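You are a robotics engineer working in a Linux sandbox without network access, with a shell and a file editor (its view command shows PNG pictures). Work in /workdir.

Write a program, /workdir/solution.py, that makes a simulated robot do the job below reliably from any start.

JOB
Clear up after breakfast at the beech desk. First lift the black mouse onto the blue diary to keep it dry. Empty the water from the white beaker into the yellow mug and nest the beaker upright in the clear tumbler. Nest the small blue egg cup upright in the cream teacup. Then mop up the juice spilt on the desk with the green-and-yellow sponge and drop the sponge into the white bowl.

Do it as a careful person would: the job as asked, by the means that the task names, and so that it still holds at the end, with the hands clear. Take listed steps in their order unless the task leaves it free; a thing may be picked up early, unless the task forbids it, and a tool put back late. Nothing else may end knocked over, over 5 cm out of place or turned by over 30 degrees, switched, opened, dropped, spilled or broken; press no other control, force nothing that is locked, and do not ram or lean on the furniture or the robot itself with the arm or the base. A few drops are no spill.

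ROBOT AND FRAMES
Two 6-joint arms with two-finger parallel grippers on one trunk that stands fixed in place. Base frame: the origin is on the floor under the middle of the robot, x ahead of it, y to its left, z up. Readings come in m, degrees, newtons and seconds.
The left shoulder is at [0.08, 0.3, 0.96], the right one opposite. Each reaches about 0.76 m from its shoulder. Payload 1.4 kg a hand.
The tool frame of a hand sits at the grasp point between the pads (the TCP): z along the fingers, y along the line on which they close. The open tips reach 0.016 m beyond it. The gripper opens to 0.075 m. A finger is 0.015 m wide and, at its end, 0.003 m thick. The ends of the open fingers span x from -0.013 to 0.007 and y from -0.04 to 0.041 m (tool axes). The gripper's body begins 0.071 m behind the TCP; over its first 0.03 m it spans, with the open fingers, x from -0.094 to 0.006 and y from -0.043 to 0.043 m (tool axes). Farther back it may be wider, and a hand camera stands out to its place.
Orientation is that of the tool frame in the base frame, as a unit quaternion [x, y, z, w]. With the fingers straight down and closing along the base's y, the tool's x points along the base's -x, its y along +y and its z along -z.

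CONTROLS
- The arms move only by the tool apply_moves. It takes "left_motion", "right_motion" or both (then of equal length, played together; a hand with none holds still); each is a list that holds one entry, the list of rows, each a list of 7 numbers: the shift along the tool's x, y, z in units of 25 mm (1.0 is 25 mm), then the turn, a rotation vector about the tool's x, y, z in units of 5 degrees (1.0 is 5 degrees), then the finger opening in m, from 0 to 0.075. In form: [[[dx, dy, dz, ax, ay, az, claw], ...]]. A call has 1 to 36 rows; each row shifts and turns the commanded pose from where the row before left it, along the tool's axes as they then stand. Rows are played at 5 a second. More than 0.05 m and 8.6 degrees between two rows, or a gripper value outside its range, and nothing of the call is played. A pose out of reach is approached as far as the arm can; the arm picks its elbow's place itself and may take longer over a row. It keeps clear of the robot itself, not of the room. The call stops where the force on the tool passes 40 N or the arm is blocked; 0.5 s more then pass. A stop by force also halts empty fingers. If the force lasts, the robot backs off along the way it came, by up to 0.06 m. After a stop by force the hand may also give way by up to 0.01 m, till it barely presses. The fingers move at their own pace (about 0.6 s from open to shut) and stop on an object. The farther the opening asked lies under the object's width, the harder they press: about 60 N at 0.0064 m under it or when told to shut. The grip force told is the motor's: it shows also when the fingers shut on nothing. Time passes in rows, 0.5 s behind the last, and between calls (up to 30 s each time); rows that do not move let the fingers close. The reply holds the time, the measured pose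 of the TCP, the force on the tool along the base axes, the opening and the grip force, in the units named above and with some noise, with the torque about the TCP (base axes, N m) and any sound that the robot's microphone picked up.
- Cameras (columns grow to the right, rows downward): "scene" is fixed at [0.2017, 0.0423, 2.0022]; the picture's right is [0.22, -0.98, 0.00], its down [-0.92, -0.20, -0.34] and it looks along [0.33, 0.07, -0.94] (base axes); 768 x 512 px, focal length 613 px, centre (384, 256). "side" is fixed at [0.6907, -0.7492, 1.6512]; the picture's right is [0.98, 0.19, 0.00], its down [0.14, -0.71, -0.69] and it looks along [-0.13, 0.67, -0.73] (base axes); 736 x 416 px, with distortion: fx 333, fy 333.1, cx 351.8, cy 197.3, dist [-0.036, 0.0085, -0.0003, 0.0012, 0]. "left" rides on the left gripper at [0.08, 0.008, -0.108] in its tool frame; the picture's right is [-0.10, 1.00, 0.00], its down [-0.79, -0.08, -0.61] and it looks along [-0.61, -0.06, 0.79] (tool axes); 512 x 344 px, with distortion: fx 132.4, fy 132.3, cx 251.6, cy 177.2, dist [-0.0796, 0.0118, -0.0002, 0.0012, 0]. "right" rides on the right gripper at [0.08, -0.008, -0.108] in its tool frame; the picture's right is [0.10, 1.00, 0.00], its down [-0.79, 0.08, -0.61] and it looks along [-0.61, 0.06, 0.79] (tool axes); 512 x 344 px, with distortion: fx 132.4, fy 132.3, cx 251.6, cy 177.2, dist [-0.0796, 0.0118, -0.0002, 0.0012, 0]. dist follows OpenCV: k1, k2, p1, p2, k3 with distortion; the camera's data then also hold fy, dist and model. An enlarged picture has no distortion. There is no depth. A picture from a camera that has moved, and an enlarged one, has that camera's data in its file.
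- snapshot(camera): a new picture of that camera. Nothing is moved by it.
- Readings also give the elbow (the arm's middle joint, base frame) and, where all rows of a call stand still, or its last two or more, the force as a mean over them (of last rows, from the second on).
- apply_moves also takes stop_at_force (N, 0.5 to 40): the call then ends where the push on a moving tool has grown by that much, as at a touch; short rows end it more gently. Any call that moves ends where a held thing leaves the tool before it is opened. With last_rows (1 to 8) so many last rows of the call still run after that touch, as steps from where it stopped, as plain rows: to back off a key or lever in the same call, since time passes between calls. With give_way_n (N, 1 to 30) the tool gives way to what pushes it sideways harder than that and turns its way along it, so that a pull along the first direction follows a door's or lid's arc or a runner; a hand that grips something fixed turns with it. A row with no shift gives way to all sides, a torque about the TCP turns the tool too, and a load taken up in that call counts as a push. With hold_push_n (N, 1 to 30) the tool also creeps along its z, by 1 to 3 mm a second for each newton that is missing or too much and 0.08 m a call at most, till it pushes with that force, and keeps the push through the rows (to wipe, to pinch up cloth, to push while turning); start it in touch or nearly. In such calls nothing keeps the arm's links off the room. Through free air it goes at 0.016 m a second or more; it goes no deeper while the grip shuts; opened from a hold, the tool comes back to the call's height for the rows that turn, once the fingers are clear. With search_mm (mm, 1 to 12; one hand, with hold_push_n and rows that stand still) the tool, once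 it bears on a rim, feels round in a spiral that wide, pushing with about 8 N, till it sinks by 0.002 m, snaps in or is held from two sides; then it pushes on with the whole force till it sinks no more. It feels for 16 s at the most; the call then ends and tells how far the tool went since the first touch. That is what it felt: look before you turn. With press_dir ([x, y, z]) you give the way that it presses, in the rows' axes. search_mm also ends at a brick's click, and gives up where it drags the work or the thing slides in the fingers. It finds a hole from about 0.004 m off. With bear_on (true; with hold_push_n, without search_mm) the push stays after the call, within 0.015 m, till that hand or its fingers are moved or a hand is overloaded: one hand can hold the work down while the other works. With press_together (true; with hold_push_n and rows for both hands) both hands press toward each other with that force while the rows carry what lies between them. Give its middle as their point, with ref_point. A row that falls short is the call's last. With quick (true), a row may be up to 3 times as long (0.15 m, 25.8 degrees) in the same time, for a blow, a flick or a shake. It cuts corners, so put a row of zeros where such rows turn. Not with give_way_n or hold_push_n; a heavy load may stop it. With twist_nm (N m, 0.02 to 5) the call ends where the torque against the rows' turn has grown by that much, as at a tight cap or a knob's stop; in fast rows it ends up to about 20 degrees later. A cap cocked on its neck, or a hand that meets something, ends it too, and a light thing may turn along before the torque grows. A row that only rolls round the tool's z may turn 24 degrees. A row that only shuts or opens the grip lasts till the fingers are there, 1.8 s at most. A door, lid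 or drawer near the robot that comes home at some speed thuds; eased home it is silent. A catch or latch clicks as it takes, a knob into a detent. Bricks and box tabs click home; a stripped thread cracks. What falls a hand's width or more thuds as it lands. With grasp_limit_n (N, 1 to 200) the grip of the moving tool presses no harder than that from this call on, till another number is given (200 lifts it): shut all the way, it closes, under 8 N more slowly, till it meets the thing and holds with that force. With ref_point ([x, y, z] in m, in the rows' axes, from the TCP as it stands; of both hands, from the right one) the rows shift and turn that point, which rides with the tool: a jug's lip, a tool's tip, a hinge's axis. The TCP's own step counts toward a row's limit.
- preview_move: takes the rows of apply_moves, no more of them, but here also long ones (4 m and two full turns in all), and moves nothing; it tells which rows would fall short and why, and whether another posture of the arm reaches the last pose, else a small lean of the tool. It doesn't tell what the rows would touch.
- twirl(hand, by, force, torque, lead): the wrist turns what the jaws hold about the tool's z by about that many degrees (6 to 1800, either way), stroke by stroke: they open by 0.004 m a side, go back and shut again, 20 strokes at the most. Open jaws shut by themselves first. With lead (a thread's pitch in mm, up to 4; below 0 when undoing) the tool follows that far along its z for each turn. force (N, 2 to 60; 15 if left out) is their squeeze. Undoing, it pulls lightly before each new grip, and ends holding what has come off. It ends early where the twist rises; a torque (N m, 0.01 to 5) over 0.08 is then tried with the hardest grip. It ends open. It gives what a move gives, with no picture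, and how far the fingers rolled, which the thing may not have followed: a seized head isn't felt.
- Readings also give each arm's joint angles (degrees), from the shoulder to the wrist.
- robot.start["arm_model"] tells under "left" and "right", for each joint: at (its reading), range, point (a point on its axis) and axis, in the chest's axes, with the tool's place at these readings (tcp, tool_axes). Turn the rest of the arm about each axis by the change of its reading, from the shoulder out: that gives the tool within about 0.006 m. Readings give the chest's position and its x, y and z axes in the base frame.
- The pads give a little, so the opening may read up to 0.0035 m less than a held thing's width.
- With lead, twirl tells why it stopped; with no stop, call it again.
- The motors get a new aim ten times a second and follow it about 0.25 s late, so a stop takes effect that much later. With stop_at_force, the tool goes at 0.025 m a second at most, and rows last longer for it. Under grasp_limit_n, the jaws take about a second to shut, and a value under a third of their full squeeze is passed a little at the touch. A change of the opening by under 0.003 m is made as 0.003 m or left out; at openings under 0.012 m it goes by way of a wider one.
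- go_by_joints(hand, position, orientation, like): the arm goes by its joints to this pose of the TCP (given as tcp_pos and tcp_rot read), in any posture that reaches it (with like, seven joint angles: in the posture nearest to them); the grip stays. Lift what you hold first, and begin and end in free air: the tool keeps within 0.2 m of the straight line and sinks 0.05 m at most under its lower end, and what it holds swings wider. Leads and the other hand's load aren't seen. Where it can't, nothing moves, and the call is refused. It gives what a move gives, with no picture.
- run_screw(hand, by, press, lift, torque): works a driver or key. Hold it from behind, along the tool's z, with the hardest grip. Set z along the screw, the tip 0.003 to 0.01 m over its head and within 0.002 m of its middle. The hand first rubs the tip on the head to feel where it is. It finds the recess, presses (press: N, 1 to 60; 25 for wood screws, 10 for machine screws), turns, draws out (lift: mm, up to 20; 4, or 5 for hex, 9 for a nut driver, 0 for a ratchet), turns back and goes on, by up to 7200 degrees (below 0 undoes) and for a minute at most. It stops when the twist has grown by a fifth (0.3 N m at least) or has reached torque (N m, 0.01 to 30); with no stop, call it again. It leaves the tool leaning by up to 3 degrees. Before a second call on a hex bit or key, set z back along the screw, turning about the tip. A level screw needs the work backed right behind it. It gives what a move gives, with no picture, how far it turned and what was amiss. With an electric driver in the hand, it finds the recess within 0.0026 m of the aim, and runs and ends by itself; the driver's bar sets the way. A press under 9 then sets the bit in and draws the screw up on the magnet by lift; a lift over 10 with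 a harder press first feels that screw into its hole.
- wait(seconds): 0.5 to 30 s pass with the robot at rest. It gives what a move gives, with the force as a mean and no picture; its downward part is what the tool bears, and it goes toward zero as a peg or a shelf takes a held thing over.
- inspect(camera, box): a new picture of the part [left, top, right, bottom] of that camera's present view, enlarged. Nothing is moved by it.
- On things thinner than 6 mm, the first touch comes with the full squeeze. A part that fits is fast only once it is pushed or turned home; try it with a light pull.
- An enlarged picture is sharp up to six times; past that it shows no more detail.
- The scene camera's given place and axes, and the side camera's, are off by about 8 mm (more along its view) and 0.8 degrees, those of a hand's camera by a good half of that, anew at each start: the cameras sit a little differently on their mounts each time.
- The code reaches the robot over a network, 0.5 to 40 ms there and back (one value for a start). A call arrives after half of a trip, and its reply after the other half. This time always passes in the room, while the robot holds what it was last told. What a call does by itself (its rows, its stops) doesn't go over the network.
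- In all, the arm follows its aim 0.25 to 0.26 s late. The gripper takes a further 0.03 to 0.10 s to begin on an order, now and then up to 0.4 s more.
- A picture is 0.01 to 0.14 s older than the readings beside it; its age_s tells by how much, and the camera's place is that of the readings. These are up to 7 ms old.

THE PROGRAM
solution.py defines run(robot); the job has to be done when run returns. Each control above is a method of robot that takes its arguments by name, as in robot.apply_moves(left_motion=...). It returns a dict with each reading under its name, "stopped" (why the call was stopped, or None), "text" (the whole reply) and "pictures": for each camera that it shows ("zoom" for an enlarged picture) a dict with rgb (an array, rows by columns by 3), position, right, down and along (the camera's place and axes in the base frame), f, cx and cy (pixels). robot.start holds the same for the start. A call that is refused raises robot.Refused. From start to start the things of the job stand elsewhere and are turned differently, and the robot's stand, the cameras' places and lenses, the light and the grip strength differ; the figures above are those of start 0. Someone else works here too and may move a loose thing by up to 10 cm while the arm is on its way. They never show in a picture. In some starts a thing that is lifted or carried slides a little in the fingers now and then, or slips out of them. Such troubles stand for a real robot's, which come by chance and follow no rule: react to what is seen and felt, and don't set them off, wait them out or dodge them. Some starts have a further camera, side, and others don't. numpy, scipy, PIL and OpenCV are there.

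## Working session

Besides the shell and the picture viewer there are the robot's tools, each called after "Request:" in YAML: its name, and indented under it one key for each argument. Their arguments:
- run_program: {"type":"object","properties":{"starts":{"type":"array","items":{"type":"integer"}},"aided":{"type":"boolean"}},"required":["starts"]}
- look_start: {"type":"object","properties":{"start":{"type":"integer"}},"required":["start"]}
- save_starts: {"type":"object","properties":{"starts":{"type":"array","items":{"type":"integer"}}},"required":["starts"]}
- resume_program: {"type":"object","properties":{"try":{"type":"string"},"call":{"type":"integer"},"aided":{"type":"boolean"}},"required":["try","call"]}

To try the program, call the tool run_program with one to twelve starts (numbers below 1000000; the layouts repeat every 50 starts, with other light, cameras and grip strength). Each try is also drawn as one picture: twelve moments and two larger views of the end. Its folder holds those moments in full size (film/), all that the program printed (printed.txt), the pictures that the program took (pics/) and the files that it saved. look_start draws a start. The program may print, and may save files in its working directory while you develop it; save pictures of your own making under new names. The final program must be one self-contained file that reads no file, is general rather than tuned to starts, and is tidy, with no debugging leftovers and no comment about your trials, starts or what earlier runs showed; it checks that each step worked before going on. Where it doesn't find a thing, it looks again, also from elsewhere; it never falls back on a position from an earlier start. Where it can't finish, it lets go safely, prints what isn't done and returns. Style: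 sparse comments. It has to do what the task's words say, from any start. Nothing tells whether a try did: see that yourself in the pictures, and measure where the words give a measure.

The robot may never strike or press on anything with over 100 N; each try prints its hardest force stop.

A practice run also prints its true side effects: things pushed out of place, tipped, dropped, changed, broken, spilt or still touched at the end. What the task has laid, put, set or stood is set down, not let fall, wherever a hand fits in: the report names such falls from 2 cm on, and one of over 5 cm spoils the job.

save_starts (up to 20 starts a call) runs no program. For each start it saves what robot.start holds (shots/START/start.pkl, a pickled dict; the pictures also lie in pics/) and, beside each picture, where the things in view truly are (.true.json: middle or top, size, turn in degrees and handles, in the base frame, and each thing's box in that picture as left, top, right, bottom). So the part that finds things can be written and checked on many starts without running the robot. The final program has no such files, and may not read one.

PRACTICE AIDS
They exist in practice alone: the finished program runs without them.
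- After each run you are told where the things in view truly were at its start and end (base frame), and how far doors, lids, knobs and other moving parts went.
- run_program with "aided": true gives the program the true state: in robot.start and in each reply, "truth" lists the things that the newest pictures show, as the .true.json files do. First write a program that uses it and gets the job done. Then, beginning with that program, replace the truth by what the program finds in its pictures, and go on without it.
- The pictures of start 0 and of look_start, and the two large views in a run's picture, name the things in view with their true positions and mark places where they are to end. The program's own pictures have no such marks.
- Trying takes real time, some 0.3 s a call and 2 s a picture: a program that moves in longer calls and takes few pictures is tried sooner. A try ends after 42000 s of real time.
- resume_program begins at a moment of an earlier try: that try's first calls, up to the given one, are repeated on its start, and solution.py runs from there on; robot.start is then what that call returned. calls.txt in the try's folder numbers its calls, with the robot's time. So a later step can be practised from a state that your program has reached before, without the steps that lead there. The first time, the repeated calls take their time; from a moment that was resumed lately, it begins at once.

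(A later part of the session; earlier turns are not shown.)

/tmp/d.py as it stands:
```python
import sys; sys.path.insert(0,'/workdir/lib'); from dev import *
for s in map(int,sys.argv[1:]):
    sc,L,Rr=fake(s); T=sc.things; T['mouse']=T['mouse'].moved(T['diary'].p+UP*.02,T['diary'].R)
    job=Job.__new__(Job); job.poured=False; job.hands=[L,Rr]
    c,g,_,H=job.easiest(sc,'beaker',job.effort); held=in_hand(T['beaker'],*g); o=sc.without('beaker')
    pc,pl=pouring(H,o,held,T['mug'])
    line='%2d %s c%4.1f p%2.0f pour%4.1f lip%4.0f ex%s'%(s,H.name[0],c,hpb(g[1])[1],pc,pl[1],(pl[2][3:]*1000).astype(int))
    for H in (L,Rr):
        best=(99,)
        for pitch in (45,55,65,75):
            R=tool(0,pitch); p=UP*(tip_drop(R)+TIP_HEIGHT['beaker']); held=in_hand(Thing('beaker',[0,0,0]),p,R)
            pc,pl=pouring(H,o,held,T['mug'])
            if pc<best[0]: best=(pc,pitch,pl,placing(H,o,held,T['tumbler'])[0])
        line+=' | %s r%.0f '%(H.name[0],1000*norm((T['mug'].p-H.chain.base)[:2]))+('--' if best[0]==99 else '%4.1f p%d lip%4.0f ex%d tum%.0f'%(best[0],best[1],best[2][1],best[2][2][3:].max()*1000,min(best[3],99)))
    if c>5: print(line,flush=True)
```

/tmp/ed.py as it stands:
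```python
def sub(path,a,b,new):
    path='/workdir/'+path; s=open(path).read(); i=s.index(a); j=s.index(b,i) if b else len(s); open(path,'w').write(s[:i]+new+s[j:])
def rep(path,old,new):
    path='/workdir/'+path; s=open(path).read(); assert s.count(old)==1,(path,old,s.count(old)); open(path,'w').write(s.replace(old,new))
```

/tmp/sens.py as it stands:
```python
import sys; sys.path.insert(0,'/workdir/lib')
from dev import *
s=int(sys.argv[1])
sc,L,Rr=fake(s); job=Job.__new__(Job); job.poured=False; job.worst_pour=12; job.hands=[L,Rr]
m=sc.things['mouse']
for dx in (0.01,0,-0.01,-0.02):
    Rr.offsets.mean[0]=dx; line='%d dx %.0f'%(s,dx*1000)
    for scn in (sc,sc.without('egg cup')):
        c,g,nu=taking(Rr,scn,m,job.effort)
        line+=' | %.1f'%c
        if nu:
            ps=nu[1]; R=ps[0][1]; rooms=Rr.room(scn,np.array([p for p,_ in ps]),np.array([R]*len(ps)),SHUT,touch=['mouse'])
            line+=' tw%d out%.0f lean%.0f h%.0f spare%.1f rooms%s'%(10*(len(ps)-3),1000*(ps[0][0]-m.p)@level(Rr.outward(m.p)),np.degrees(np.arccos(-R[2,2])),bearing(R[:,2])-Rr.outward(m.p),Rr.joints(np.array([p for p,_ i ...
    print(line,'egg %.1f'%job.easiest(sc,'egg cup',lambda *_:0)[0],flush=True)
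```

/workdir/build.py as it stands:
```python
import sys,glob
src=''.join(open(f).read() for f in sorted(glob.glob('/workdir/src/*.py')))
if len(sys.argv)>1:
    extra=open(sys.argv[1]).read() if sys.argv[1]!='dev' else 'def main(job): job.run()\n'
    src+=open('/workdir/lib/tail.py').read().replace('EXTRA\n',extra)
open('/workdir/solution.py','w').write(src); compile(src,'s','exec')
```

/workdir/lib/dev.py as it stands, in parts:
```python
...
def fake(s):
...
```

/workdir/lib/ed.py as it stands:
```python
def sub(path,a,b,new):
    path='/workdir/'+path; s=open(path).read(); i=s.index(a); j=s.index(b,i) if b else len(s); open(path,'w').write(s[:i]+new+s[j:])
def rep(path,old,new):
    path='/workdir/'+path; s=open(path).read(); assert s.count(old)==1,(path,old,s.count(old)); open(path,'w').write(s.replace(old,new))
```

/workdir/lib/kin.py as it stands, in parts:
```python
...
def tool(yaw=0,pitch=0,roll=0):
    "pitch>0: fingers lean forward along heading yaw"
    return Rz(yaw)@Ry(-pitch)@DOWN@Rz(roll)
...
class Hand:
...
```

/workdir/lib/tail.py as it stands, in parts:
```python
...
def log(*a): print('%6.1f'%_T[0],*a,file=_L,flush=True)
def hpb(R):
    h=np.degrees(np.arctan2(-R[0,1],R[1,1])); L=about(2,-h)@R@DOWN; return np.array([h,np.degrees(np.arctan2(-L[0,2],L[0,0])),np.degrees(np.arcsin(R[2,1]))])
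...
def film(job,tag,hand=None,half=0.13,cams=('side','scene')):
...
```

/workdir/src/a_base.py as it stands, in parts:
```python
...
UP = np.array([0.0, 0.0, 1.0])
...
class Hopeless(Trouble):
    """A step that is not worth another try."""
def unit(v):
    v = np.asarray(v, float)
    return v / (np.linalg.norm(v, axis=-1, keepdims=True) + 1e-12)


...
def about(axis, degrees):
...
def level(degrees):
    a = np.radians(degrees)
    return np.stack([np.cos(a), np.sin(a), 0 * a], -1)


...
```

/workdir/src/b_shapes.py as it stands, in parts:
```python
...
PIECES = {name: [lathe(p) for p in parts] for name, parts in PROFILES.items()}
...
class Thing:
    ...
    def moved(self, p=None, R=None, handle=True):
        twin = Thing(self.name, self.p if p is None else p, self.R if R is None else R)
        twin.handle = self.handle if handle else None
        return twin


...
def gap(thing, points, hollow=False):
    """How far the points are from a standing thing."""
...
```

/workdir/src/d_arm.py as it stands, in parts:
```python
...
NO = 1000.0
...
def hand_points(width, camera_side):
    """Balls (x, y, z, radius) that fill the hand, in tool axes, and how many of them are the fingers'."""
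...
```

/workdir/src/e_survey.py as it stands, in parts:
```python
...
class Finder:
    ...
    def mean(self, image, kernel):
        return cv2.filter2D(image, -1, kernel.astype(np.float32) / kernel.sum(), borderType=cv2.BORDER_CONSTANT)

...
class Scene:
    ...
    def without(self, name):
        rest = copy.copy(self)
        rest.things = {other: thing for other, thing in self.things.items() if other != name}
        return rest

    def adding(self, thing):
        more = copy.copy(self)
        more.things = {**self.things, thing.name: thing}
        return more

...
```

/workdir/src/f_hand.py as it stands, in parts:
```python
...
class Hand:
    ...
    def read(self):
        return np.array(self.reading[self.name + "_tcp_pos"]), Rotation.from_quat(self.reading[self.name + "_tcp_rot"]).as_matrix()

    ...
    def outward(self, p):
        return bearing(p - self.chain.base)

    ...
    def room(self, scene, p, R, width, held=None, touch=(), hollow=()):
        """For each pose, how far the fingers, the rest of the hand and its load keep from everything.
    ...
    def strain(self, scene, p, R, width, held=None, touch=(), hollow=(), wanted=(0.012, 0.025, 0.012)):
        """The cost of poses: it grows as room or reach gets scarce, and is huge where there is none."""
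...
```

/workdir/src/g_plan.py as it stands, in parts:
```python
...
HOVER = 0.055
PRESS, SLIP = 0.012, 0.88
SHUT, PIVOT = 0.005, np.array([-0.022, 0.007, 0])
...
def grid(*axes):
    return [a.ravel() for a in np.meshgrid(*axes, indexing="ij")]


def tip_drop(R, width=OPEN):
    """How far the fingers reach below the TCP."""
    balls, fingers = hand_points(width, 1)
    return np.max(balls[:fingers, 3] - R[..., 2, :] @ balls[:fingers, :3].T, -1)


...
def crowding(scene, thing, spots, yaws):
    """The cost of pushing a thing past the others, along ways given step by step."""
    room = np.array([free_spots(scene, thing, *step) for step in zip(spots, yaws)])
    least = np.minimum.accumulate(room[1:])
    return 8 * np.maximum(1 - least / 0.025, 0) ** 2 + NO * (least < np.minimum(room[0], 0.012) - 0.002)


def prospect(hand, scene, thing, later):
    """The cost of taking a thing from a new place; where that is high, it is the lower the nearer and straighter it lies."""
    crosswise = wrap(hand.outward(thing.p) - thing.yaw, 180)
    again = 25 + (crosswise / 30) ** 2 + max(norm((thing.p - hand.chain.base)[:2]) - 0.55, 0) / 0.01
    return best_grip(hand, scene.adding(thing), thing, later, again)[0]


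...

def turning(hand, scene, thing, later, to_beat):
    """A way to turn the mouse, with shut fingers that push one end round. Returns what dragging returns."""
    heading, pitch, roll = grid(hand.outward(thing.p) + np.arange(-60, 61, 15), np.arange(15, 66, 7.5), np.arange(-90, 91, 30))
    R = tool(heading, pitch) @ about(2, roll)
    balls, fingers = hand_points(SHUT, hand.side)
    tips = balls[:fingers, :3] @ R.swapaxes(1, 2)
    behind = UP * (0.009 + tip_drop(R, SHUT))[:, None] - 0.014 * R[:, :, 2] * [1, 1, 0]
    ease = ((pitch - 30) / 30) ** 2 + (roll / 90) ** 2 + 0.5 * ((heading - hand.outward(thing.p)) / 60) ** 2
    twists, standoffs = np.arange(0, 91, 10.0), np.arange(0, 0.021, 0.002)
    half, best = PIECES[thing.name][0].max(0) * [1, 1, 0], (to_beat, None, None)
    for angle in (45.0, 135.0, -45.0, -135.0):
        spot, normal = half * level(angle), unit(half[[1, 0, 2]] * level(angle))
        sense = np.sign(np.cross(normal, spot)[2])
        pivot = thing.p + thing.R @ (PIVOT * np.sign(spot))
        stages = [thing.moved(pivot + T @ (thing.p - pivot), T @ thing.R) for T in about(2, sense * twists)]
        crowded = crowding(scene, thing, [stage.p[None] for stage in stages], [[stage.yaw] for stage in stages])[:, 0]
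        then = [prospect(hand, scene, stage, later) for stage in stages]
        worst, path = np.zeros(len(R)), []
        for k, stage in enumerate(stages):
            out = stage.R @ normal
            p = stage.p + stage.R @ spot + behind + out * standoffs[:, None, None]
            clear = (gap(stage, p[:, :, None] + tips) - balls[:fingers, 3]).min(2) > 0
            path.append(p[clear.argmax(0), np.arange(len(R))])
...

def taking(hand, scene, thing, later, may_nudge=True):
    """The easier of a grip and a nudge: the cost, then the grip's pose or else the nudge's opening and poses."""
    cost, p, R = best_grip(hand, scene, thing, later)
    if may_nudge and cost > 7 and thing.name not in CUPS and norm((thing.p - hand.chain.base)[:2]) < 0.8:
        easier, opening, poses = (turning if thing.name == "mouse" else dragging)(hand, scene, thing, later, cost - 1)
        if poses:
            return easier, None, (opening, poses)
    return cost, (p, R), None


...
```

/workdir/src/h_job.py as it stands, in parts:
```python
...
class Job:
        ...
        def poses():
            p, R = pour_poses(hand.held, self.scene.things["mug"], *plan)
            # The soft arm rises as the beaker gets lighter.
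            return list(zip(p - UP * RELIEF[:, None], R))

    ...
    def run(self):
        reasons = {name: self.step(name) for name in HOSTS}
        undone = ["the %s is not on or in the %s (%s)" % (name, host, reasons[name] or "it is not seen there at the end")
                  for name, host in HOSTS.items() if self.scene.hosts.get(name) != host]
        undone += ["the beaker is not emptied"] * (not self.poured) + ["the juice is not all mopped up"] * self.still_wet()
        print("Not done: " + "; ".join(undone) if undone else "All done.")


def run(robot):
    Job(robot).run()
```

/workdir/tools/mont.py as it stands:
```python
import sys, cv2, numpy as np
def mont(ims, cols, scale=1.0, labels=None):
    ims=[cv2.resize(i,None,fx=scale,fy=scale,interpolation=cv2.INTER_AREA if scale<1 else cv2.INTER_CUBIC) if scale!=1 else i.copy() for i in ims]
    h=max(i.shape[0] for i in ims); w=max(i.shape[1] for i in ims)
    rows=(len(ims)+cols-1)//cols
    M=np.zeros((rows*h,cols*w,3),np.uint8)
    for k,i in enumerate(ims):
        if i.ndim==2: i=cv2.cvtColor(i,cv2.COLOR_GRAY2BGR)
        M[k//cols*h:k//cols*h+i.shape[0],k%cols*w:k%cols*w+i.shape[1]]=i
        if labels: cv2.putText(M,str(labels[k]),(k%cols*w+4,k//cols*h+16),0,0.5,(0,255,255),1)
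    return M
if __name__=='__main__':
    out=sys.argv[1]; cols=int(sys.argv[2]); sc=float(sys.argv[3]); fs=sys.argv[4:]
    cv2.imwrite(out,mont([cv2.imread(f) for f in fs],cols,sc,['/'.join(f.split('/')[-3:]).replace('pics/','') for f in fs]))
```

```bash
cd /workdir && export OMP_NUM_THREADS=1 && cat > /tmp/hook2.py <<'EOF'
import sys; sys.path.insert(0,'/workdir/lib')
from dev import *
s=int(sys.argv[1])
sc,L,hand=fake(s); scene=sc.without('egg cup'); thing=sc.things['mouse']
job=Job.__new__(Job); job.poured=False; job.worst_pour=12
balls,fingers=hand_points(SHUT,-1); standoffs=np.arange(0,0.021,0.002); half=PIECES['mouse'][0].max(0)*[1,1,0]
hand.offsets.mean[0]=-0.012
angle=[g for g in (45.,135.,-45.,-135.) if (thing.R@level(float(g)))[0]>0 and (thing.R@level(float(g)))[1]<0][0]
spot,normal=half*level(angle),unit(half[[1,0,2]]*level(angle)); sense=np.sign(np.cross(normal,spot)[2]); pivot=thing.p+thing.R@(PIVOT*np.sign(spot))
stages=[thing.moved(pivot+T@(thing.p-pivot),T@thing.R) for T in about(2,sense*np.arange(0,91,10.))]
print('then',[round(prospect(hand,scene,st,job.effort),1) for st in stages]); print('crowd',crowding(scene, thing, [stage.p[None] for stage in stages], [[stage.yaw] for stage in stages])[:, 0])
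for name,(heading,pitch,roll) in dict(coarse=grid(hand.outward(thing.p) + np.arange(-60, 61, 15), np.arange(15, 66, 7.5), np.arange(-90, 91, 30)),fine=grid(hand.outward(thing.p)+np.arange(-45,61,7.5),np.arange(30,76,5.),np.arange(-90,91,15))).items():
    R=tool(heading,pitch)@about(2,roll); tips=balls[:fingers,:3]@R.swapaxes(1,2)
    behind=UP*(0.009+tip_drop(R,SHUT))[:,None]-0.014*R[:,:,2]*[1,1,0]; worst=np.zeros(len(R))
    for k,stage in enumerate(stages):
        out=stage.R@normal; p=stage.p+stage.R@spot+behind+out*standoffs[:,None,None]
        clear=(gap(stage,p[:,:,None]+tips)-balls[:fingers,3]).min(2)>0; P=p[clear.argmax(0),np.arange(len(R))]
        cost=hand.strain(scene.adding(stage),P,R,SHUT,touch=['mouse'])+(standoffs[clear.argmax(0)]/0.01)**2+NO*~clear.any(0)
        worst=np.maximum(worst,cost)
        if k==0:
            for lift in (0,0.035): worst=np.maximum(worst,hand.strain(scene,P+out*0.009+UP*lift,R,SHUT,touch=['mouse']))
        i=worst.argmin(); j=cost.argmin()
        print(s,name,k,'worst %.1f h%.0f p%.0f r%.0f'%(worst[i],heading[i]-hand.outward(thing.p),pitch[i],roll[i]),(hand.room(scene.adding(stage),P[i:i+1],R[i:i+1],SHUT,touch=['mouse'])[:2,0]*1000).round(),'| here %.1f h%.0f p%.0f r%.0f'%(cost[j],heading[j]-hand.outward(thing.p),pitch[j],roll[j]))
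EOF
python3 /tmp/hook2.py 2 > /tmp/o1 & python3 /tmp/hook2.py 23 > /tmp/o2; wait; cat /tmp/o1 /tmp/o2
```

```text
then [np.float64(43.8), np.float64(41.6), np.float64(39.6), np.float64(37.9), np.float64(36.5), 12.9, 11.2, 7.2, 4.5, 5.9]
crowd [0. 0. 0. 0. 0. 0. 0. 0. 0.]
2 coarse 0 worst 1000.2 h15 p52 r-60 [20. 19.] | here 8.2 h15 p60 r60
2 coarse 1 worst 1000.5 h-15 p45 r90 [19. 21.] | here 2.2 h15 p60 r60
2 coarse 2 worst 1000.5 h-15 p45 r90 [19. 17.] | here 1.1 h15 p60 r60
2 coarse 3 worst 1000.5 h-15 p45 r90 [19. 21.] | here 1.0 h15 p52 r90
2 coarse 4 worst 1000.5 h-15 p45 r90 [19. 21.] | here 0.6 h15 p52 r60
2 coarse 5 worst 1000.5 h-15 p45 r90 [19. 17.] | here 0.6 h0 p38 r90
2 coarse 6 worst 1000.5 h-15 p45 r90 [18.  9.] | here 0.6 h0 p38 r90
2 coarse 7 worst 1000.5 h-15 p45 r90 [7. 3.] | here 0.4 h15 p45 r30
2 coarse 8 worst 1001.7 h0 p45 r90 [ 9. 10.] | here 0.4 h30 p52 r60
2 coarse 9 worst 1085.0 h0 p45 r90 [-1.  5.] | here 0.4 h30 p45 r60
2 fine 0 worst 6.6 h15 p65 r60 [19.  7.] | here 6.0 h22 p70 r75
2 fine 1 worst 6.6 h15 p65 r60 [19.  7.] | here 2.2 h15 p60 r60
2 fine 2 worst 6.6 h15 p65 r60 [19.  7.] | here 1.0 h22 p65 r75
2 fine 3 worst 6.6 h15 p65 r60 [19.  7.] | here 0.6 h22 p60 r75
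2 fine 4 worst 6.6 h15 p65 r60 [19.  7.] | here 0.6 h15 p55 r60
2 fine 5 worst 6.6 h15 p65 r60 [19.  7.] | here 0.4 h8 p40 r90
2 fine 6 worst 6.6 h15 p65 r60 [19.  7.] | here 0.4 h15 p45 r15
2 fine 7 worst 6.6 h15 p65 r60 [19.  8.] | here 0.4 h30 p50 r45
2 fine 8 worst 6.6 h15 p65 r60 [15. 10.] | here 0.4 h30 p50 r60
2 fine 9 worst 6.6 h15 p65 r60 [3. 9.] | here 0.4 h38 p55 r75
then [np.float64(43.7), np.float64(41.5), np.float64(39.6), 14.6, 9.8, 9.0, 6.6, 3.9, 3.4, 7.4]
crowd [0.    0.    0.    0.    0.    0.    0.013 0.115 0.115]
23 coarse 0 worst 1000.1 h15 p52 r-90 [19. 20.] | here 5.1 h15 p60 r60
23 coarse 1 worst 1000.1 h15 p52 r-60 [20. 25.] | here 2.4 h15 p60 r60
23 coarse 2 worst 1000.1 h15 p52 r-60 [20. 23.] | here 1.1 h15 p60 r60
23 coarse 3 worst 1000.1 h15 p52 r-60 [20. 25.] | here 1.1 h0 p45 r90
23 coarse 4 worst 1000.1 h15 p52 r-60 [20. 23.] | here 0.6 h15 p45 r90
23 coarse 5 worst 1000.1 h15 p52 r-60 [20. 15.] | here 0.6 h0 p38 r90
23 coarse 6 worst 1000.1 h15 p52 r-60 [20.  7.] | here 0.6 h-15 p38 r90
23 coarse 7 worst 1000.1 h15 p52 r-60 [11.  1.] | here 0.4 h-15 p30 r90
23 coarse 8 worst 1000.7 h-15 p45 r90 [19. 13.] | here 0.4 h15 p45 r30
23 coarse 9 worst 1000.7 h-15 p45 r90 [15.  2.] | here 0.4 h30 p52 r60
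23 fine 0 worst 4.7 h7 p60 r60 [19. 18.] | here 4.7 h7 p60 r60
23 fine 1 worst 4.7 h7 p60 r60 [19. 19.] | here 2.1 h7 p60 r60
23 fine 2 worst 4.7 h7 p60 r60 [19. 19.] | here 0.8 h15 p60 r75
23 fine 3 worst 4.7 h7 p60 r60 [19. 19.] | here 0.7 h15 p55 r75
23 fine 4 worst 4.7 h7 p60 r60 [19. 19.] | here 0.6 h15 p45 r90
23 fine 5 worst 4.7 h7 p60 r60 [19. 18.] | here 0.6 h-8 p40 r90
23 fine 6 worst 4.7 h7 p60 r60 [19. 18.] | here 0.4 h7 p45 r15
23 fine 7 worst 4.7 h7 p60 r60 [19. 18.] | here 0.4 h-15 p30 r90
23 fine 8 worst 4.7 h7 p60 r60 [19. 17.] | here 0.4 h7 p40 r30
23 fine 9 worst 4.7 h7 p60 r60 [19. 17.] | here 0.4 h15 p40 r45
```

```bash
cd /workdir && export OMP_NUM_THREADS=1 && cp -r src /tmp/src_016 && python3 - <<'EOF'
import sys; sys.path.insert(0,'/workdir/lib')
from ed import *
f='src/g_plan.py'
s=open(f).read(); a=s.index('def turning('); b=s.index('def taking(')
new='''def fingers_beside(hand, mouse, angle, R):
    """Places of the TCP where shut fingers just touch the mouse at an angle of its outline, how far short of
    that point their tips stay, and the direction away from it."""
    half = PIECES[mouse.name][0].max(0) * [1, 1, 0]
    balls, fingers = hand_points(SHUT, hand.side)
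    out, standoffs = mouse.R @ unit(half[[1, 0, 2]] * level(angle)), np.arange(0, 0.021, 0.002)
    p = mouse.p + mouse.R @ (half * level(angle)) + UP * (0.009 + tip_drop(R, SHUT))[:, None] - 0.014 * R[:, :, 2] * [1, 1, 0]
    tips = p[:, None] + balls[:fingers, :3] @ R.swapaxes(1, 2)
    clear = np.array([(gap(mouse, tips + out * standoff) - balls[:fingers, 3]).min(1) > 0 for standoff in standoffs])
    short = np.where(clear.any(0), standoffs[clear.argmax(0)], 1.0)
    return p + out * short[:, None], short, out


def turning(hand, scene, thing, later, to_beat):
    """A way to turn the mouse, with shut fingers that push one end round. Returns what dragging returns."""
    outward, twists, best = hand.outward(thing.p), np.arange(0, 91, 10.0), (to_beat, None, None)
    for angle, sense in ((45.0, 1), (135.0, -1), (-45.0, -1), (-135.0, 1)):
        heading, pitch, roll = grid(np.arange(-45, 46, 7.5), np.arange(20, 71, 5.0), np.arange(-90, 91, 30))
        R = tool(outward + heading, pitch) @ about(2, roll)
        ease = ((pitch - 30) / 30) ** 2 + (roll / 90) ** 2 + 0.5 * (heading / 60) ** 2
        p, _, out = fingers_beside(hand, thing, angle, R)
        paths = (p + out * 0.009)[:, None]
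        cost = ease + hand.strain(scene, paths + UP * [[0], [0.035]], R[:, None], SHUT, touch=[thing.name]).max(1)
        pivot = thing.p + thing.R @ (PIVOT * np.sign(level(angle)))
        stages = [thing.moved(pivot + T @ (thing.p - pivot), T @ thing.R) for T in about(2, -sense * twists)]
        crowded = crowding(scene, thing, [stage.p[None] for stage in stages], [[stage.yaw] for stage in stages])[:, 0]
        then, pushes_away = [], out @ level(outward) < 0
        for k, stage in enumerate(stages):
            paths, R, ease, cost = (part[cost < best[0]] for part in (paths, R, ease, cost))
            if not len(R):
                break
            p, short, out = fingers_beside(hand, stage, angle, R)
            paths = np.concatenate([paths, p[:, None]], 1)
            cost = np.maximum(cost, ease + (short / 0.01) ** 2 + hand.strain(scene.adding(stage), p, R, SHUT, touch=[thing.name]))
            then.append(prospect(hand, scene, stage, later))
            then[k] += 15 * (then[k] > AGAIN and pushes_away)
            if k > 1:
                # The fingers slide along it a little, so it turns less than they do.
                total = cost.min() + crowded[k - 1] + k / 6 + np.interp(k * np.array([0.75, 0.88, 1]), range(k + 1), then).mean()
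                i = np.argmin(cost)
                if total < best[0]:
                    best = total, SHUT, [(place, R[i]) for place in (*paths[i], p[i] + out * 0.004)]
    return best


'''
open(f,'w').write(s[:a]+new+s[b:])
rep(f,"again = 25 +","again = AGAIN +")
rep(f,"PRESS, SLIP = 0.012, 0.88","PRESS, SLIP, AGAIN = 0.012, 0.88, 25")
EOF
python3 - <<'EOF'
import sys; sys.path.insert(0,'/workdir/lib')
from dev import *
half=PIECES['mouse'][0].max(0)*[1,1,0]
for angle in (45.,135.,-45.,-135.):
    spot,normal=half*level(angle),unit(half[[1,0,2]]*level(angle)); print(angle,np.sign(np.cross(normal,spot)[2]))
EOF
```

```text
45.0 -1.0
135.0 1.0
-45.0 1.0
-135.0 -1.0
```

```bash
cd /workdir && export OMP_NUM_THREADS=1 && python3 - <<'EOF'
import sys; sys.path.insert(0,'/workdir/lib')
from ed import *
f='src/g_plan.py'
rep(f,"((45.0, 1), (135.0, -1), (-45.0, -1), (-135.0, 1))","((45.0, -1), (135.0, 1), (-45.0, 1), (-135.0, -1))")
rep(f,"about(2, -sense * twists)","about(2, sense * twists)")
EOF
time (echo 2 23 1 39 | xargs -P 2 -n 1 python3 /tmp/sens.py | sort -s -n -k1,1)
```

```text
1 dx 10 | 8.4 tw60 out-41 lean40 h-15 spare6.9 rooms[ 6. 11.] | 4.5 tw70 out27 lean50 h-22 spare6.3 rooms[20. 15.] egg 0.0
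1 dx 0 | 9.8 tw60 out-41 lean40 h-15 spare4.8 rooms[ 6. 11.] | 4.8 tw70 out27 lean50 h-22 spare4.2 rooms[20. 15.] egg 0.0
1 dx -10 | 12.5 tw60 out-41 lean40 h-8 spare1.9 rooms[ 4. 13.] | 5.9 tw70 out27 lean50 h-22 spare2.2 rooms[20. 15.] egg 0.1
1 dx -20 | 16.1 tw70 out-42 lean45 h-8 spare1.7 rooms[3. 5.] | 7.9 tw70 out28 lean55 h0 spare3.8 rooms[15. 10.] egg 0.1
2 dx 10 | 59.1 tw20 out-49 lean45 h-22 spare5.6 rooms[15. 14.] | 9.6 tw90 out28 lean60 h22 spare1.2 rooms[ 7. 12.] egg 0.2
2 dx 0 | 59.9 tw20 out-49 lean45 h-22 spare3.5 rooms[15. 14.] | 14.2 tw90 out30 lean60 h15 spare1.7 rooms[3. 8.] egg 0.4
2 dx -10 | 60.2 tw20 out-49 lean40 h8 spare4.0 rooms[13. 10.] | 15.7 tw90 out30 lean65 h15 spare1.9 rooms[3. 7.] egg 0.6
2 dx -20 | 60.5 tw20 out-50 lean50 h-22 spare3.2 rooms[16.  9.] | 58.9 tw20 out-50 lean50 h7 spare6.2 rooms[20. 21.] egg 0.7
23 dx 10 | 12.3 tw50 out32 lean50 h7 spare1.9 rooms[20.  5.] | 7.5 tw80 out26 lean60 h15 spare3.8 rooms[19. 19.] egg 0.0
23 dx 0 | 60.6 tw20 out-40 lean50 h45 spare2.2 rooms[12.  8.] | 9.0 tw80 out26 lean60 h15 spare1.7 rooms[19. 19.] egg 0.0
23 dx -10 | 61.6 tw20 out-53 lean50 h15 spare4.7 rooms[20.  9.] | 11.6 tw80 out29 lean60 h7 spare1.6 rooms[19. 17.] egg 0.0
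23 dx -20 | 61.7 tw20 out-53 lean50 h7 spare3.9 rooms[20. 10.] | 17.1 tw80 out28 lean65 h7 spare1.8 rooms[19.  7.] egg 0.0
39 dx 10 | 6.0 tw80 out34 lean45 h-15 spare3.0 rooms[20. 13.] | 4.7 tw70 out28 lean55 h23 spare3.8 rooms[19. 24.] egg 0.0
39 dx 0 | 7.1 tw80 out35 lean50 h-15 spare4.5 rooms[20.  8.] | 5.1 tw80 out27 lean60 h22 spare4.4 rooms[19. 19.] egg 0.0
39 dx -10 | 7.7 tw90 out35 lean50 h-15 spare2.3 rooms[20.  8.] | 6.0 tw80 out29 lean55 h15 spare2.6 rooms[19. 22.] egg 0.0
39 dx -20 | 24.1 tw90 out-49 lean55 h-15 spare-0.1 rooms[9. 4.] | 7.6 tw80 out30 lean60 h15 spare2.9 rooms[19. 19.] egg 0.0
real	0m31.624s
user	1m1.623s
sys	0m0.634s
```

```bash
cd /workdir && cat > exp/e7.py <<'EOF'
def main(job):
    n=[0]; nd=Job.nudge
    def nudge(j,hand,name,opening,poses):
        n[0]+=1
        if n[0]>8: raise Hopeless('enough')
        t=j.scene.things[name]; log('plan nudge',len(poses),'from',poses[0][0]*1000,'to',poses[-1][0]*1000,hpb(poses[0][1]),hpb(poses[-1][1]))
        rise=Hand.rise
        def r(h,*a,**k):
            film(j,'n%d'%n[0],t.p,0.13); Hand.rise=rise; return rise(h,*a,**k)
        Hand.rise=r
        try: return nd(j,hand,name,opening,poses)
        finally: Hand.rise=rise
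    Job.nudge=nudge
    ez=Job.easiest
    def easiest(j,scene,name,*a,**k):
        r=ez(j,scene,name,*a,**k); log('easiest',name,'%.1f'%r[0],'grip' if r[1] else 'nudge',r[3].name); return r
    Job.easiest=easiest
    po=Job.pour
    def pour(j,hand,plan): log('pour plan',plan); return po(j,hand,plan)
    Job.pour=pour
    job.run()
EOF
python3 build.py exp/e7.py
```

```text
(no output)
```

Request:
run_program:
  starts: [2,10,23,1,4,39,17,7]
  aided: true

```text
start 2: the program ran to its end; ended at 317 s after 225 calls; force stops 0; side effects: none; picture: runs/017_start2/film.png
truly, at the start (base frame, m): computer mouse middle [0.706, -0.203, 0.81], turned 6.0 degrees; diary middle [0.575, -0.437, 0.8], turned 2.0 degrees; tape water cup middle [0.705, 0.082, 0.835], turned 159.0 degrees; mug middle [0.561, 0.045, 0.837], turned -60.0 degrees; tumbler middle [0.633, 0.199, 0.836], turned -65.0 degrees; egg cup middle [0.659, -0.311, 0.821], turned 21.0 degrees; teacup middle [0.579, -0.159, 0.821], turned -62.0 degrees; sponge middle [0.75, 0.293, 0.806]; cereal bowl middle [0.645, 0.468, 0.824], turned 172.0 degrees; audio lead middle [0.776, -0.351, 0.792]; keyboard minus key middle [0.801, -0.183, 0.82], slid to -0.0 (shut 0.0, open 0.002); keyboard plus key middle [0.801, -0.143, 0.82], slid to -0.0 (shut 0.0, open 0.002); keyboard key y middle [0.818, 0.166, 0.817], slid to -0.0 (shut 0.0, open 0.002)
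truly, at the end (base frame, m): computer mouse middle [0.586, -0.434, 0.83], turned -84.0 degrees; diary middle [0.575, -0.437, 0.8], turned -3.0 degrees; tape water cup middle [0.636, 0.199, 0.847], turned 175.0 degrees; mug middle [0.561, 0.045, 0.837], turned -60.0 degrees; tumbler middle [0.633, 0.199, 0.836], turned -65.0 degrees; egg cup middle [0.574, -0.148, 0.828], turned 35.0 degrees; teacup middle [0.579, -0.158, 0.821], turned -63.0 degrees; sponge middle [0.646, 0.468, 0.83]; cereal bowl middle [0.645, 0.468, 0.824], turned 172.0 degrees
truly, parts that move: keyboard minus key slides from 0 (shut) to 2 (open) mm: -0 at the start, -0 to -0 on the way, -0 at the end; keyboard plus key slides from 0 (shut) to 2 (open) mm: -0 at the start, -0 to -0 on the way, -0 at the end; keyboard key y slides from 0 (shut) to 2 (open) mm: -0 at the start, -0 to -0 on the way, -0 at the end; keyboard key x slides from 0 (shut) to 2 (open) mm: -0 at the start, -0 to -0 on the way, -0 at the end; keyboard key c slides from 0 (shut) to 2 (open) mm: -0 at the start, -0 to -0 on the way, -0 at the end; keyboard space key slides from 0 (shut) to 2 (open) mm: -0 at the start, -0 to -0 on the way, -0 at the end; keyboard key a slides from 0 (shut) to 2 (open) mm: -0 at the start, -0 to -0 on the way, -0 at the end; keyboard key v slides from 0 (shut) to 2 (open) mm: -0 at the start, -0 to -0 on the way, -0 at the end
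All done.
sim 317 real 2835

start 10: the program ran to its end; ended at 318 s after 225 calls; force stops 0; side effects: none; picture: runs/017_start10/film.png
truly, at the start (base frame, m): computer mouse middle [0.691, -0.345, 0.81], turned 30.0 degrees; diary middle [0.575, -0.487, 0.8], turned 2.0 degrees; tape water cup middle [0.705, 0.05, 0.835], turned -30.0 degrees; mug middle [0.652, -0.075, 0.837], turned 100.0 degrees; tumbler middle [0.602, 0.077, 0.836], turned -87.0 degrees; egg cup middle [0.555, -0.353, 0.821], turned 141.0 degrees; teacup middle [0.59, -0.212, 0.821], turned -90.0 degrees; sponge middle [0.733, 0.309, 0.806]; cereal bowl middle [0.571, 0.45, 0.824], turned 176.0 degrees; audio lead middle [0.776, -0.401, 0.792]; keyboard minus key middle [0.801, -0.233, 0.82], slid to -0.0 (shut 0.0, open 0.002); keyboard plus key middle [0.801, -0.193, 0.82], slid to -0.0 (shut 0.0, open 0.002); keyboard right key middle [0.829, -0.233, 0.82], slid to -0.0 (shut 0.0, open 0.002)
truly, at the end (base frame, m): computer mouse middle [0.587, -0.488, 0.83], turned 91.0 degrees; diary middle [0.575, -0.487, 0.8], turned 7.0 degrees; tape water cup middle [0.598, 0.077, 0.847], turned -26.0 degrees; mug middle [0.652, -0.075, 0.837], turned 100.0 degrees; tumbler middle [0.602, 0.077, 0.836], turned -87.0 degrees; egg cup middle [0.59, -0.199, 0.828], turned 154.0 degrees; teacup middle [0.59, -0.211, 0.821], turned -90.0 degrees; sponge middle [0.573, 0.452, 0.831]; cereal bowl middle [0.571, 0.45, 0.824], turned 176.0 degrees
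truly, parts that move: keyboard minus key slides from 0 (shut) to 2 (open) mm: -0 at the start, -0 to -0 on the way, -0 at the end; keyboard plus key slides from 0 (shut) to 2 (open) mm: -0 at the start, -0 to -0 on the way, -0 at the end; keyboard right key slides from 0 (shut) to 2 (open) mm: -0 at the start, -0 to -0 on the way, -0 at the end; keyboard key y slides from 0 (shut) to 2 (open) mm: -0 at the start, -0 to -0 on the way, -0 at the end; keyboard key x slides from 0 (shut) to 2 (open) mm: -0 at the start, -0 to -0 on the way, -0 at the end; keyboard key a slides from 0 (shut) to 2 (open) mm: -0 at the start, -0 to -0 on the way, -0 at the end; keyboard key c slides from 0 (shut) to 2 (open) mm: -0 at the start, -0 to -0 on the way, -0 at the end; keyboard space key slides from 0 (shut) to 2 (open) mm: -0 at the start, -0 to -0 on the way, -0 at the end
All done.
sim 318 real 2693

start 23: the program ran to its end; ended at 393 s after 304 calls; force stops 0; side effects: none; picture: runs/017_start23/film.png
truly, at the start (base frame, m): computer mouse middle [0.708, -0.189, 0.81], turned -176.0 degrees; diary middle [0.575, -0.387, 0.8], turned 2.0 degrees; tape water cup middle [0.603, 0.147, 0.835], turned 173.0 degrees; mug middle [0.656, 0.03, 0.837], turned 92.0 degrees; tumbler middle [0.564, 0.248, 0.836], turned 23.0 degrees; egg cup middle [0.559, -0.236, 0.821], turned 21.0 degrees; teacup middle [0.568, -0.122, 0.821], turned 67.0 degrees; sponge middle [0.765, 0.346, 0.806]; cereal bowl middle [0.679, 0.554, 0.824], turned -165.0 degrees; audio lead middle [0.776, -0.301, 0.792]; keyboard space key middle [0.793, 0.132, 0.818], slid to -0.0 (shut 0.0, open 0.002); keyboard key y middle [0.818, 0.216, 0.817], slid to -0.0 (shut 0.0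, open 0.002); keyboard key x middle [0.818, 0.196, 0.817], slid to -0.0 (shut 0.0, open 0.002); keyboard minus key middle [0.801, -0.133, 0.82], slid to -0.0 (shut 0.0, open 0.002); keyboard key c middle [0.818, 0.177, 0.818], slid to -0.0 (shut 0.0, open 0.002); keyboard key v middle [0.818, 0.157, 0.818], slid to -0.0 (shut 0.0, open 0.002)
truly, at the end (base frame, m): computer mouse middle [0.577, -0.386, 0.83], turned 91.0 degrees; diary middle [0.575, -0.387, 0.8], turned 0.0 degrees; tape water cup middle [0.567, 0.246, 0.847], turned 149.0 degrees; mug middle [0.656, 0.03, 0.837], turned 92.0 degrees; tumbler middle [0.564, 0.248, 0.836], turned 23.0 degrees; egg cup middle [0.563, -0.134, 0.828], turned 30.0 degrees; teacup middle [0.568, -0.122, 0.821], turned 67.0 degrees; sponge middle [0.68, 0.555, 0.83]; cereal bowl middle [0.679, 0.554, 0.824], turned -165.0 degrees
truly, parts that move: keyboard space key slides from 0 (shut) to 2 (open) mm: -0 at the start, -0 to -0 on the way, -0 at the end; keyboard key y slides from 0 (shut) to 2 (open) mm: -0 at the start, -0 to -0 on the way, -0 at the end; keyboard key x slides from 0 (shut) to 2 (open) mm: -0 at the start, -0 to -0 on the way, -0 at the end; keyboard minus key slides from 0 (shut) to 2 (open) mm: -0 at the start, -0 to -0 on the way, -0 at the end; keyboard key c slides from 0 (shut) to 2 (open) mm: -0 at the start, -0 to -0 on the way, -0 at the end; keyboard key v slides from 0 (shut) to 2 (open) mm: -0 at the start, -0 to -0 on the way, -0 at the end; keyboard key a slides from 0 (shut) to 2 (open) mm: -0 at the start, -0 to -0 on the way, -0 at the end; keyboard key s slides from 0 (shut) to 2 (open) mm: -0 at the start, -0 to -0 on the way, -0 at the end
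All done.
sim 393 real 3297

start 1: the program ran to its end; ended at 332 s after 258 calls; force stops 0; side effects: none; picture: runs/017_start1/film.png
truly, at the start (base frame, m): computer mouse middle [0.686, -0.252, 0.81], turned -169.0 degrees; diary middle [0.575, -0.387, 0.8], turned 2.0 degrees; tape water cup middle [0.589, 0.162, 0.835], turned 160.0 degrees; mug middle [0.648, 0.048, 0.837], turned 154.0 degrees; tumbler middle [0.588, 0.265, 0.836], turned -3.0 degrees; egg cup middle [0.597, -0.241, 0.821], turned -22.0 degrees; teacup middle [0.676, -0.103, 0.821], turned -25.0 degrees; sponge middle [0.72, 0.327, 0.806]; cereal bowl middle [0.662, 0.578, 0.824], turned 4.0 degrees; audio lead middle [0.776, -0.301, 0.792]; keyboard space key middle [0.793, 0.132, 0.818], slid to -0.0 (shut 0.0, open 0.002); keyboard key y middle [0.818, 0.216, 0.817], slid to -0.0 (shut 0.0, open 0.002); keyboard key x middle [0.818, 0.196, 0.817], slid to -0.0 (shut 0.0, open 0.002); keyboard minus key middle [0.801, -0.133, 0.82], slid to -0.0 (shut 0.0, open 0.002); keyboard key c middle [0.818, 0.177, 0.818], slid to -0.0 (shut 0.0, open 0.002); keyboard key v middle [0.818, 0.157, 0.818], slid to -0.0 (shut 0.0, open 0.002)
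truly, at the end (base frame, m): computer mouse middle [0.596, -0.386, 0.83], turned -95.0 degrees; diary middle [0.575, -0.387, 0.8], turned 3.0 degrees; tape water cup middle [0.592, 0.264, 0.847], turned 155.0 degrees; mug middle [0.648, 0.048, 0.837], turned 154.0 degrees; tumbler middle [0.588, 0.265, 0.836], turned -2.0 degrees; egg cup middle [0.665, -0.098, 0.828], turned -9.0 degrees; teacup middle [0.676, -0.103, 0.821], turned -25.0 degrees; sponge middle [0.663, 0.579, 0.83]; cereal bowl middle [0.662, 0.578, 0.824], turned 4.0 degrees
truly, parts that move: keyboard space key slides from 0 (shut) to 2 (open) mm: -0 at the start, -0 to -0 on the way, -0 at the end; keyboard key y slides from 0 (shut) to 2 (open) mm: -0 at the start, -0 to -0 on the way, -0 at the end; keyboard key x slides from 0 (shut) to 2 (open) mm: -0 at the start, -0 to -0 on the way, -0 at the end; keyboard minus key slides from 0 (shut) to 2 (open) mm: -0 at the start, -0 to -0 on the way, -0 at the end; keyboard key c slides from 0 (shut) to 2 (open) mm: -0 at the start, -0 to -0 on the way, -0 at the end; keyboard key v slides from 0 (shut) to 2 (open) mm: -0 at the start, -0 to -0 on the way, -0 at the end; keyboard key a slides from 0 (shut) to 2 (open) mm: -0 at the start, -0 to -0 on the way, -0 at the end; keyboard key s slides from 0 (shut) to 2 (open) mm: -0 at the start, -0 to -0 on the way, -0 at the end
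All done.
sim 332 real 3117

start 4: the program ran to its end; ended at 272 s after 202 calls; force stops 0; side effects: none; picture: runs/017_start4/film.png
truly, at the start (base frame, m): computer mouse middle [0.652, -0.368, 0.81], turned -71.0 degrees; diary middle [0.575, -0.487, 0.8], turned 2.0 degrees; tape water cup middle [0.613, 0.055, 0.835], turned -16.0 degrees; mug middle [0.639, -0.041, 0.837], turned -2.0 degrees; tumbler middle [0.587, 0.153, 0.836], turned -79.0 degrees; egg cup middle [0.536, -0.359, 0.821], turned -106.0 degrees; teacup middle [0.622, -0.203, 0.821], turned 105.0 degrees; sponge middle [0.748, 0.241, 0.806]; cereal bowl middle [0.64, 0.53, 0.824], turned 24.0 degrees; audio lead middle [0.776, -0.401, 0.792]; keyboard minus key middle [0.801, -0.233, 0.82], slid to -0.0 (shut 0.0, open 0.002); keyboard plus key middle [0.801, -0.193, 0.82], slid to -0.0 (shut 0.0, open 0.002); keyboard right key middle [0.829, -0.233, 0.82], slid to -0.0 (shut 0.0, open 0.002); keyboard left key middle [0.829, -0.193, 0.82], slid to -0.0 (shut 0.0, open 0.002)
truly, at the end (base frame, m): computer mouse middle [0.587, -0.489, 0.83], turned -91.0 degrees; diary middle [0.575, -0.487, 0.8], turned 8.0 degrees; tape water cup middle [0.585, 0.153, 0.847], turned -13.0 degrees; mug middle [0.639, -0.041, 0.837], turned -2.0 degrees; tumbler middle [0.587, 0.153, 0.836], turned -79.0 degrees; egg cup middle [0.625, -0.215, 0.828], turned -93.0 degrees; teacup middle [0.622, -0.203, 0.821], turned 105.0 degrees; sponge middle [0.641, 0.531, 0.83]; cereal bowl middle [0.64, 0.53, 0.824], turned 24.0 degrees
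truly, parts that move: keyboard minus key slides from 0 (shut) to 2 (open) mm: -0 at the start, -0 to -0 on the way, -0 at the end; keyboard plus key slides from 0 (shut) to 2 (open) mm: -0 at the start, -0 to -0 on the way, -0 at the end; keyboard right key slides from 0 (shut) to 2 (open) mm: -0 at the start, -0 to -0 on the way, -0 at the end; keyboard left key slides from 0 (shut) to 2 (open) mm: -0 at the start, -0 to -0 on the way, -0 at the end; keyboard key y slides from 0 (shut) to 2 (open) mm: -0 at the start, -0 to -0 on the way, -0 at the end; keyboard key x slides from 0 (shut) to 2 (open) mm: -0 at the start, -0 to -0 on the way, -0 at the end; keyboard key c slides from 0 (shut) to 2 (open) mm: -0 at the start, -0 to -0 on the way, -0 at the end; keyboard key a slides from 0 (shut) to 2 (open) mm: -0 at the start, -0 to -0 on the way, -0 at the end
All done.
sim 272 real 2421

start 39: the program ran to its end; ended at 286 s after 221 calls; force stops 0; side effects: none; picture: runs/017_start39/film.png
truly, at the start (base frame, m): computer mouse middle [0.686, -0.256, 0.81], turned 1.0 degrees; diary middle [0.575, -0.487, 0.8], turned 2.0 degrees; tape water cup middle [0.645, 0.054, 0.835], turned -89.0 degrees; mug middle [0.695, -0.079, 0.837], turned 88.0 degrees; tumbler middle [0.544, 0.045, 0.836], turned -94.0 degrees; egg cup middle [0.585, -0.363, 0.821], turned -76.0 degrees; teacup middle [0.558, -0.137, 0.821], turned -89.0 degrees; sponge middle [0.726, 0.257, 0.806]; cereal bowl middle [0.572, 0.528, 0.824], turned -96.0 degrees; audio lead middle [0.776, -0.401, 0.792]; keyboard minus key middle [0.801, -0.233, 0.82], slid to -0.0 (shut 0.0, open 0.002); keyboard plus key middle [0.801, -0.193, 0.82], slid to -0.0 (shut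 0.0, open 0.002); keyboard right key middle [0.829, -0.233, 0.82], slid to -0.0 (shut 0.0, open 0.002); keyboard left key middle [0.829, -0.193, 0.82], slid to -0.0 (shut 0.0, open 0.002)
truly, at the end (base frame, m): computer mouse middle [0.586, -0.489, 0.83], turned -90.0 degrees; diary middle [0.575, -0.487, 0.8], turned 7.0 degrees; tape water cup middle [0.548, 0.045, 0.847], turned -86.0 degrees; mug middle [0.695, -0.079, 0.837], turned 88.0 degrees; tumbler middle [0.544, 0.045, 0.836], turned -94.0 degrees; egg cup middle [0.558, -0.125, 0.828], turned -50.0 degrees; teacup middle [0.558, -0.137, 0.821], turned -89.0 degrees; sponge middle [0.575, 0.53, 0.831]; cereal bowl middle [0.572, 0.528, 0.824], turned -96.0 degrees
truly, parts that move: keyboard minus key slides from 0 (shut) to 2 (open) mm: -0 at the start, -0 to -0 on the way, -0 at the end; keyboard plus key slides from 0 (shut) to 2 (open) mm: -0 at the start, -0 to -0 on the way, -0 at the end; keyboard right key slides from 0 (shut) to 2 (open) mm: -0 at the start, -0 to -0 on the way, -0 at the end; keyboard left key slides from 0 (shut) to 2 (open) mm: -0 at the start, -0 to -0 on the way, -0 at the end; keyboard key y slides from 0 (shut) to 2 (open) mm: -0 at the start, -0 to -0 on the way, -0 at the end; keyboard key x slides from 0 (shut) to 2 (open) mm: -0 at the start, -0 to -0 on the way, -0 at the end; keyboard key c slides from 0 (shut) to 2 (open) mm: -0 at the start, -0 to -0 on the way, -0 at the end; keyboard key a slides from 0 (shut) to 2 (open) mm: -0 at the start, -0 to -0 on the way, -0 at the end
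All done.
sim 286 real 2479

start 17: the program ran to its end; ended at 282 s after 222 calls; force stops 0; side effects: none; picture: runs/017_start17/film.png
truly, at the start (base frame, m): computer mouse middle [0.682, -0.261, 0.81], turned 119.0 degrees; diary middle [0.575, -0.387, 0.8], turned 2.0 degrees; tape water cup middle [0.666, 0.18, 0.835], turned 132.0 degrees; mug middle [0.689, -0.06, 0.837], turned -86.0 degrees; tumbler middle [0.55, 0.235, 0.836], turned -137.0 degrees; egg cup middle [0.548, -0.235, 0.821], turned -18.0 degrees; teacup middle [0.564, -0.087, 0.821], turned -100.0 degrees; sponge middle [0.727, 0.329, 0.806]; cereal bowl middle [0.6, 0.647, 0.824], turned 84.0 degrees; audio lead middle [0.776, -0.301, 0.792]; keyboard space key middle [0.793, 0.132, 0.818], slid to -0.0 (shut 0.0, open 0.002); keyboard key y middle [0.818, 0.216, 0.817], slid to -0.0 (shut 0.0, open 0.002); keyboard key x middle [0.818, 0.196, 0.817], slid to -0.0 (shut 0.0, open 0.002); keyboard minus key middle [0.801, -0.133, 0.82], slid to -0.0 (shut 0.0, open 0.002); keyboard key c middle [0.818, 0.177, 0.818], slid to -0.0 (shut 0.0, open 0.002); keyboard key v middle [0.818, 0.157, 0.818], slid to -0.0 (shut 0.0, open 0.002)
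truly, at the end (base frame, m): computer mouse middle [0.589, -0.39, 0.83], turned 95.0 degrees; diary middle [0.575, -0.387, 0.8], turned 10.0 degrees; tape water cup middle [0.554, 0.233, 0.847], turned 76.0 degrees; mug middle [0.689, -0.06, 0.837], turned -86.0 degrees; tumbler middle [0.55, 0.235, 0.836], turned -137.0 degrees; egg cup middle [0.566, -0.075, 0.828], turned -15.0 degrees; teacup middle [0.564, -0.087, 0.821], turned -100.0 degrees; sponge middle [0.602, 0.647, 0.83]; cereal bowl middle [0.6, 0.647, 0.824], turned 84.0 degrees
truly, parts that move: keyboard space key slides from 0 (shut) to 2 (open) mm: -0 at the start, -0 to -0 on the way, -0 at the end; keyboard key y slides from 0 (shut) to 2 (open) mm: -0 at the start, -0 to -0 on the way, -0 at the end; keyboard key x slides from 0 (shut) to 2 (open) mm: -0 at the start, -0 to -0 on the way, -0 at the end; keyboard minus key slides from 0 (shut) to 2 (open) mm: -0 at the start, -0 to -0 on the way, -0 at the end; keyboard key c slides from 0 (shut) to 2 (open) mm: -0 at the start, -0 to -0 on the way, -0 at the end; keyboard key v slides from 0 (shut) to 2 (open) mm: -0 at the start, -0 to -0 on the way, -0 at the end; keyboard key a slides from 0 (shut) to 2 (open) mm: -0 at the start, -0 to -0 on the way, -0 at the end; keyboard key s slides from 0 (shut) to 2 (open) mm: -0 at the start, -0 to -0 on the way, -0 at the end
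All done.
sim 282 real 2485

start 7: the program ran to its end; ended at 255 s after 194 calls; force stops 0; side effects: none; picture: runs/017_start7/film.png
truly, at the start (base frame, m): computer mouse middle [0.64, -0.26, 0.81], turned -90.0 degrees; diary middle [0.525, -0.387, 0.8], turned 2.0 degrees; tape water cup middle [0.652, 0.035, 0.835], turned 92.0 degrees; mug middle [0.541, 0.036, 0.837], turned -122.0 degrees; tumbler middle [0.552, 0.242, 0.836], turned 113.0 degrees; egg cup middle [0.646, -0.177, 0.821], turned -142.0 degrees; teacup middle [0.501, -0.145, 0.821], turned -81.0 degrees; sponge middle [0.658, 0.264, 0.806]; cereal bowl middle [0.591, 0.58, 0.824], turned 85.0 degrees; audio lead middle [0.726, -0.301, 0.792]; keyboard key y middle [0.768, 0.216, 0.817], slid to -0.0 (shut 0.0, open 0.002); keyboard space key middle [0.743, 0.132, 0.818], slid to -0.0 (shut 0.0, open 0.002); keyboard key x middle [0.768, 0.196, 0.817], slid to -0.0 (shut 0.0, open 0.002); keyboard minus key middle [0.751, -0.133, 0.82], slid to -0.0 (shut 0.0, open 0.002); keyboard key c middle [0.768, 0.177, 0.818], slid to -0.0 (shut 0.0, open 0.002); keyboard key v middle [0.768, 0.157, 0.818], slid to -0.0 (shut 0.0, open 0.002)
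truly, at the end (base frame, m): computer mouse middle [0.532, -0.39, 0.83], turned -90.0 degrees; diary middle [0.525, -0.387, 0.8], turned 10.0 degrees; tape water cup middle [0.556, 0.242, 0.847], turned 121.0 degrees; mug middle [0.541, 0.036, 0.837], turned -122.0 degrees; tumbler middle [0.552, 0.242, 0.836], turned 113.0 degrees; egg cup middle [0.499, -0.133, 0.828], turned -142.0 degrees; teacup middle [0.501, -0.145, 0.821], turned -81.0 degrees; sponge middle [0.593, 0.583, 0.831]; cereal bowl middle [0.591, 0.58, 0.824], turned 85.0 degrees
truly, parts that move: keyboard key y slides from 0 (shut) to 2 (open) mm: -0 at the start, -0 to -0 on the way, -0 at the end; keyboard space key slides from 0 (shut) to 2 (open) mm: -0 at the start, -0 to -0 on the way, -0 at the end; keyboard key x slides from 0 (shut) to 2 (open) mm: -0 at the start, -0 to -0 on the way, -0 at the end; keyboard minus key slides from 0 (shut) to 2 (open) mm: -0 at the start, -0 to -0 on the way, -0 at the end; keyboard key c slides from 0 (shut) to 2 (open) mm: -0 at the start, -0 to -0 on the way, -0 at the end; keyboard key v slides from 0 (shut) to 2 (open) mm: -0 at the start, -0 to -0 on the way, -0 at the end; keyboard plus key slides from 0 (shut) to 2 (open) mm: -0 at the start, -0 to -0 on the way, -0 at the end; keyboard right key slides from 0 (shut) to 2 (open) mm: -0 at the start, -0 to -0 on the way, -0 at the end
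All done.
sim 255 real 2328
```

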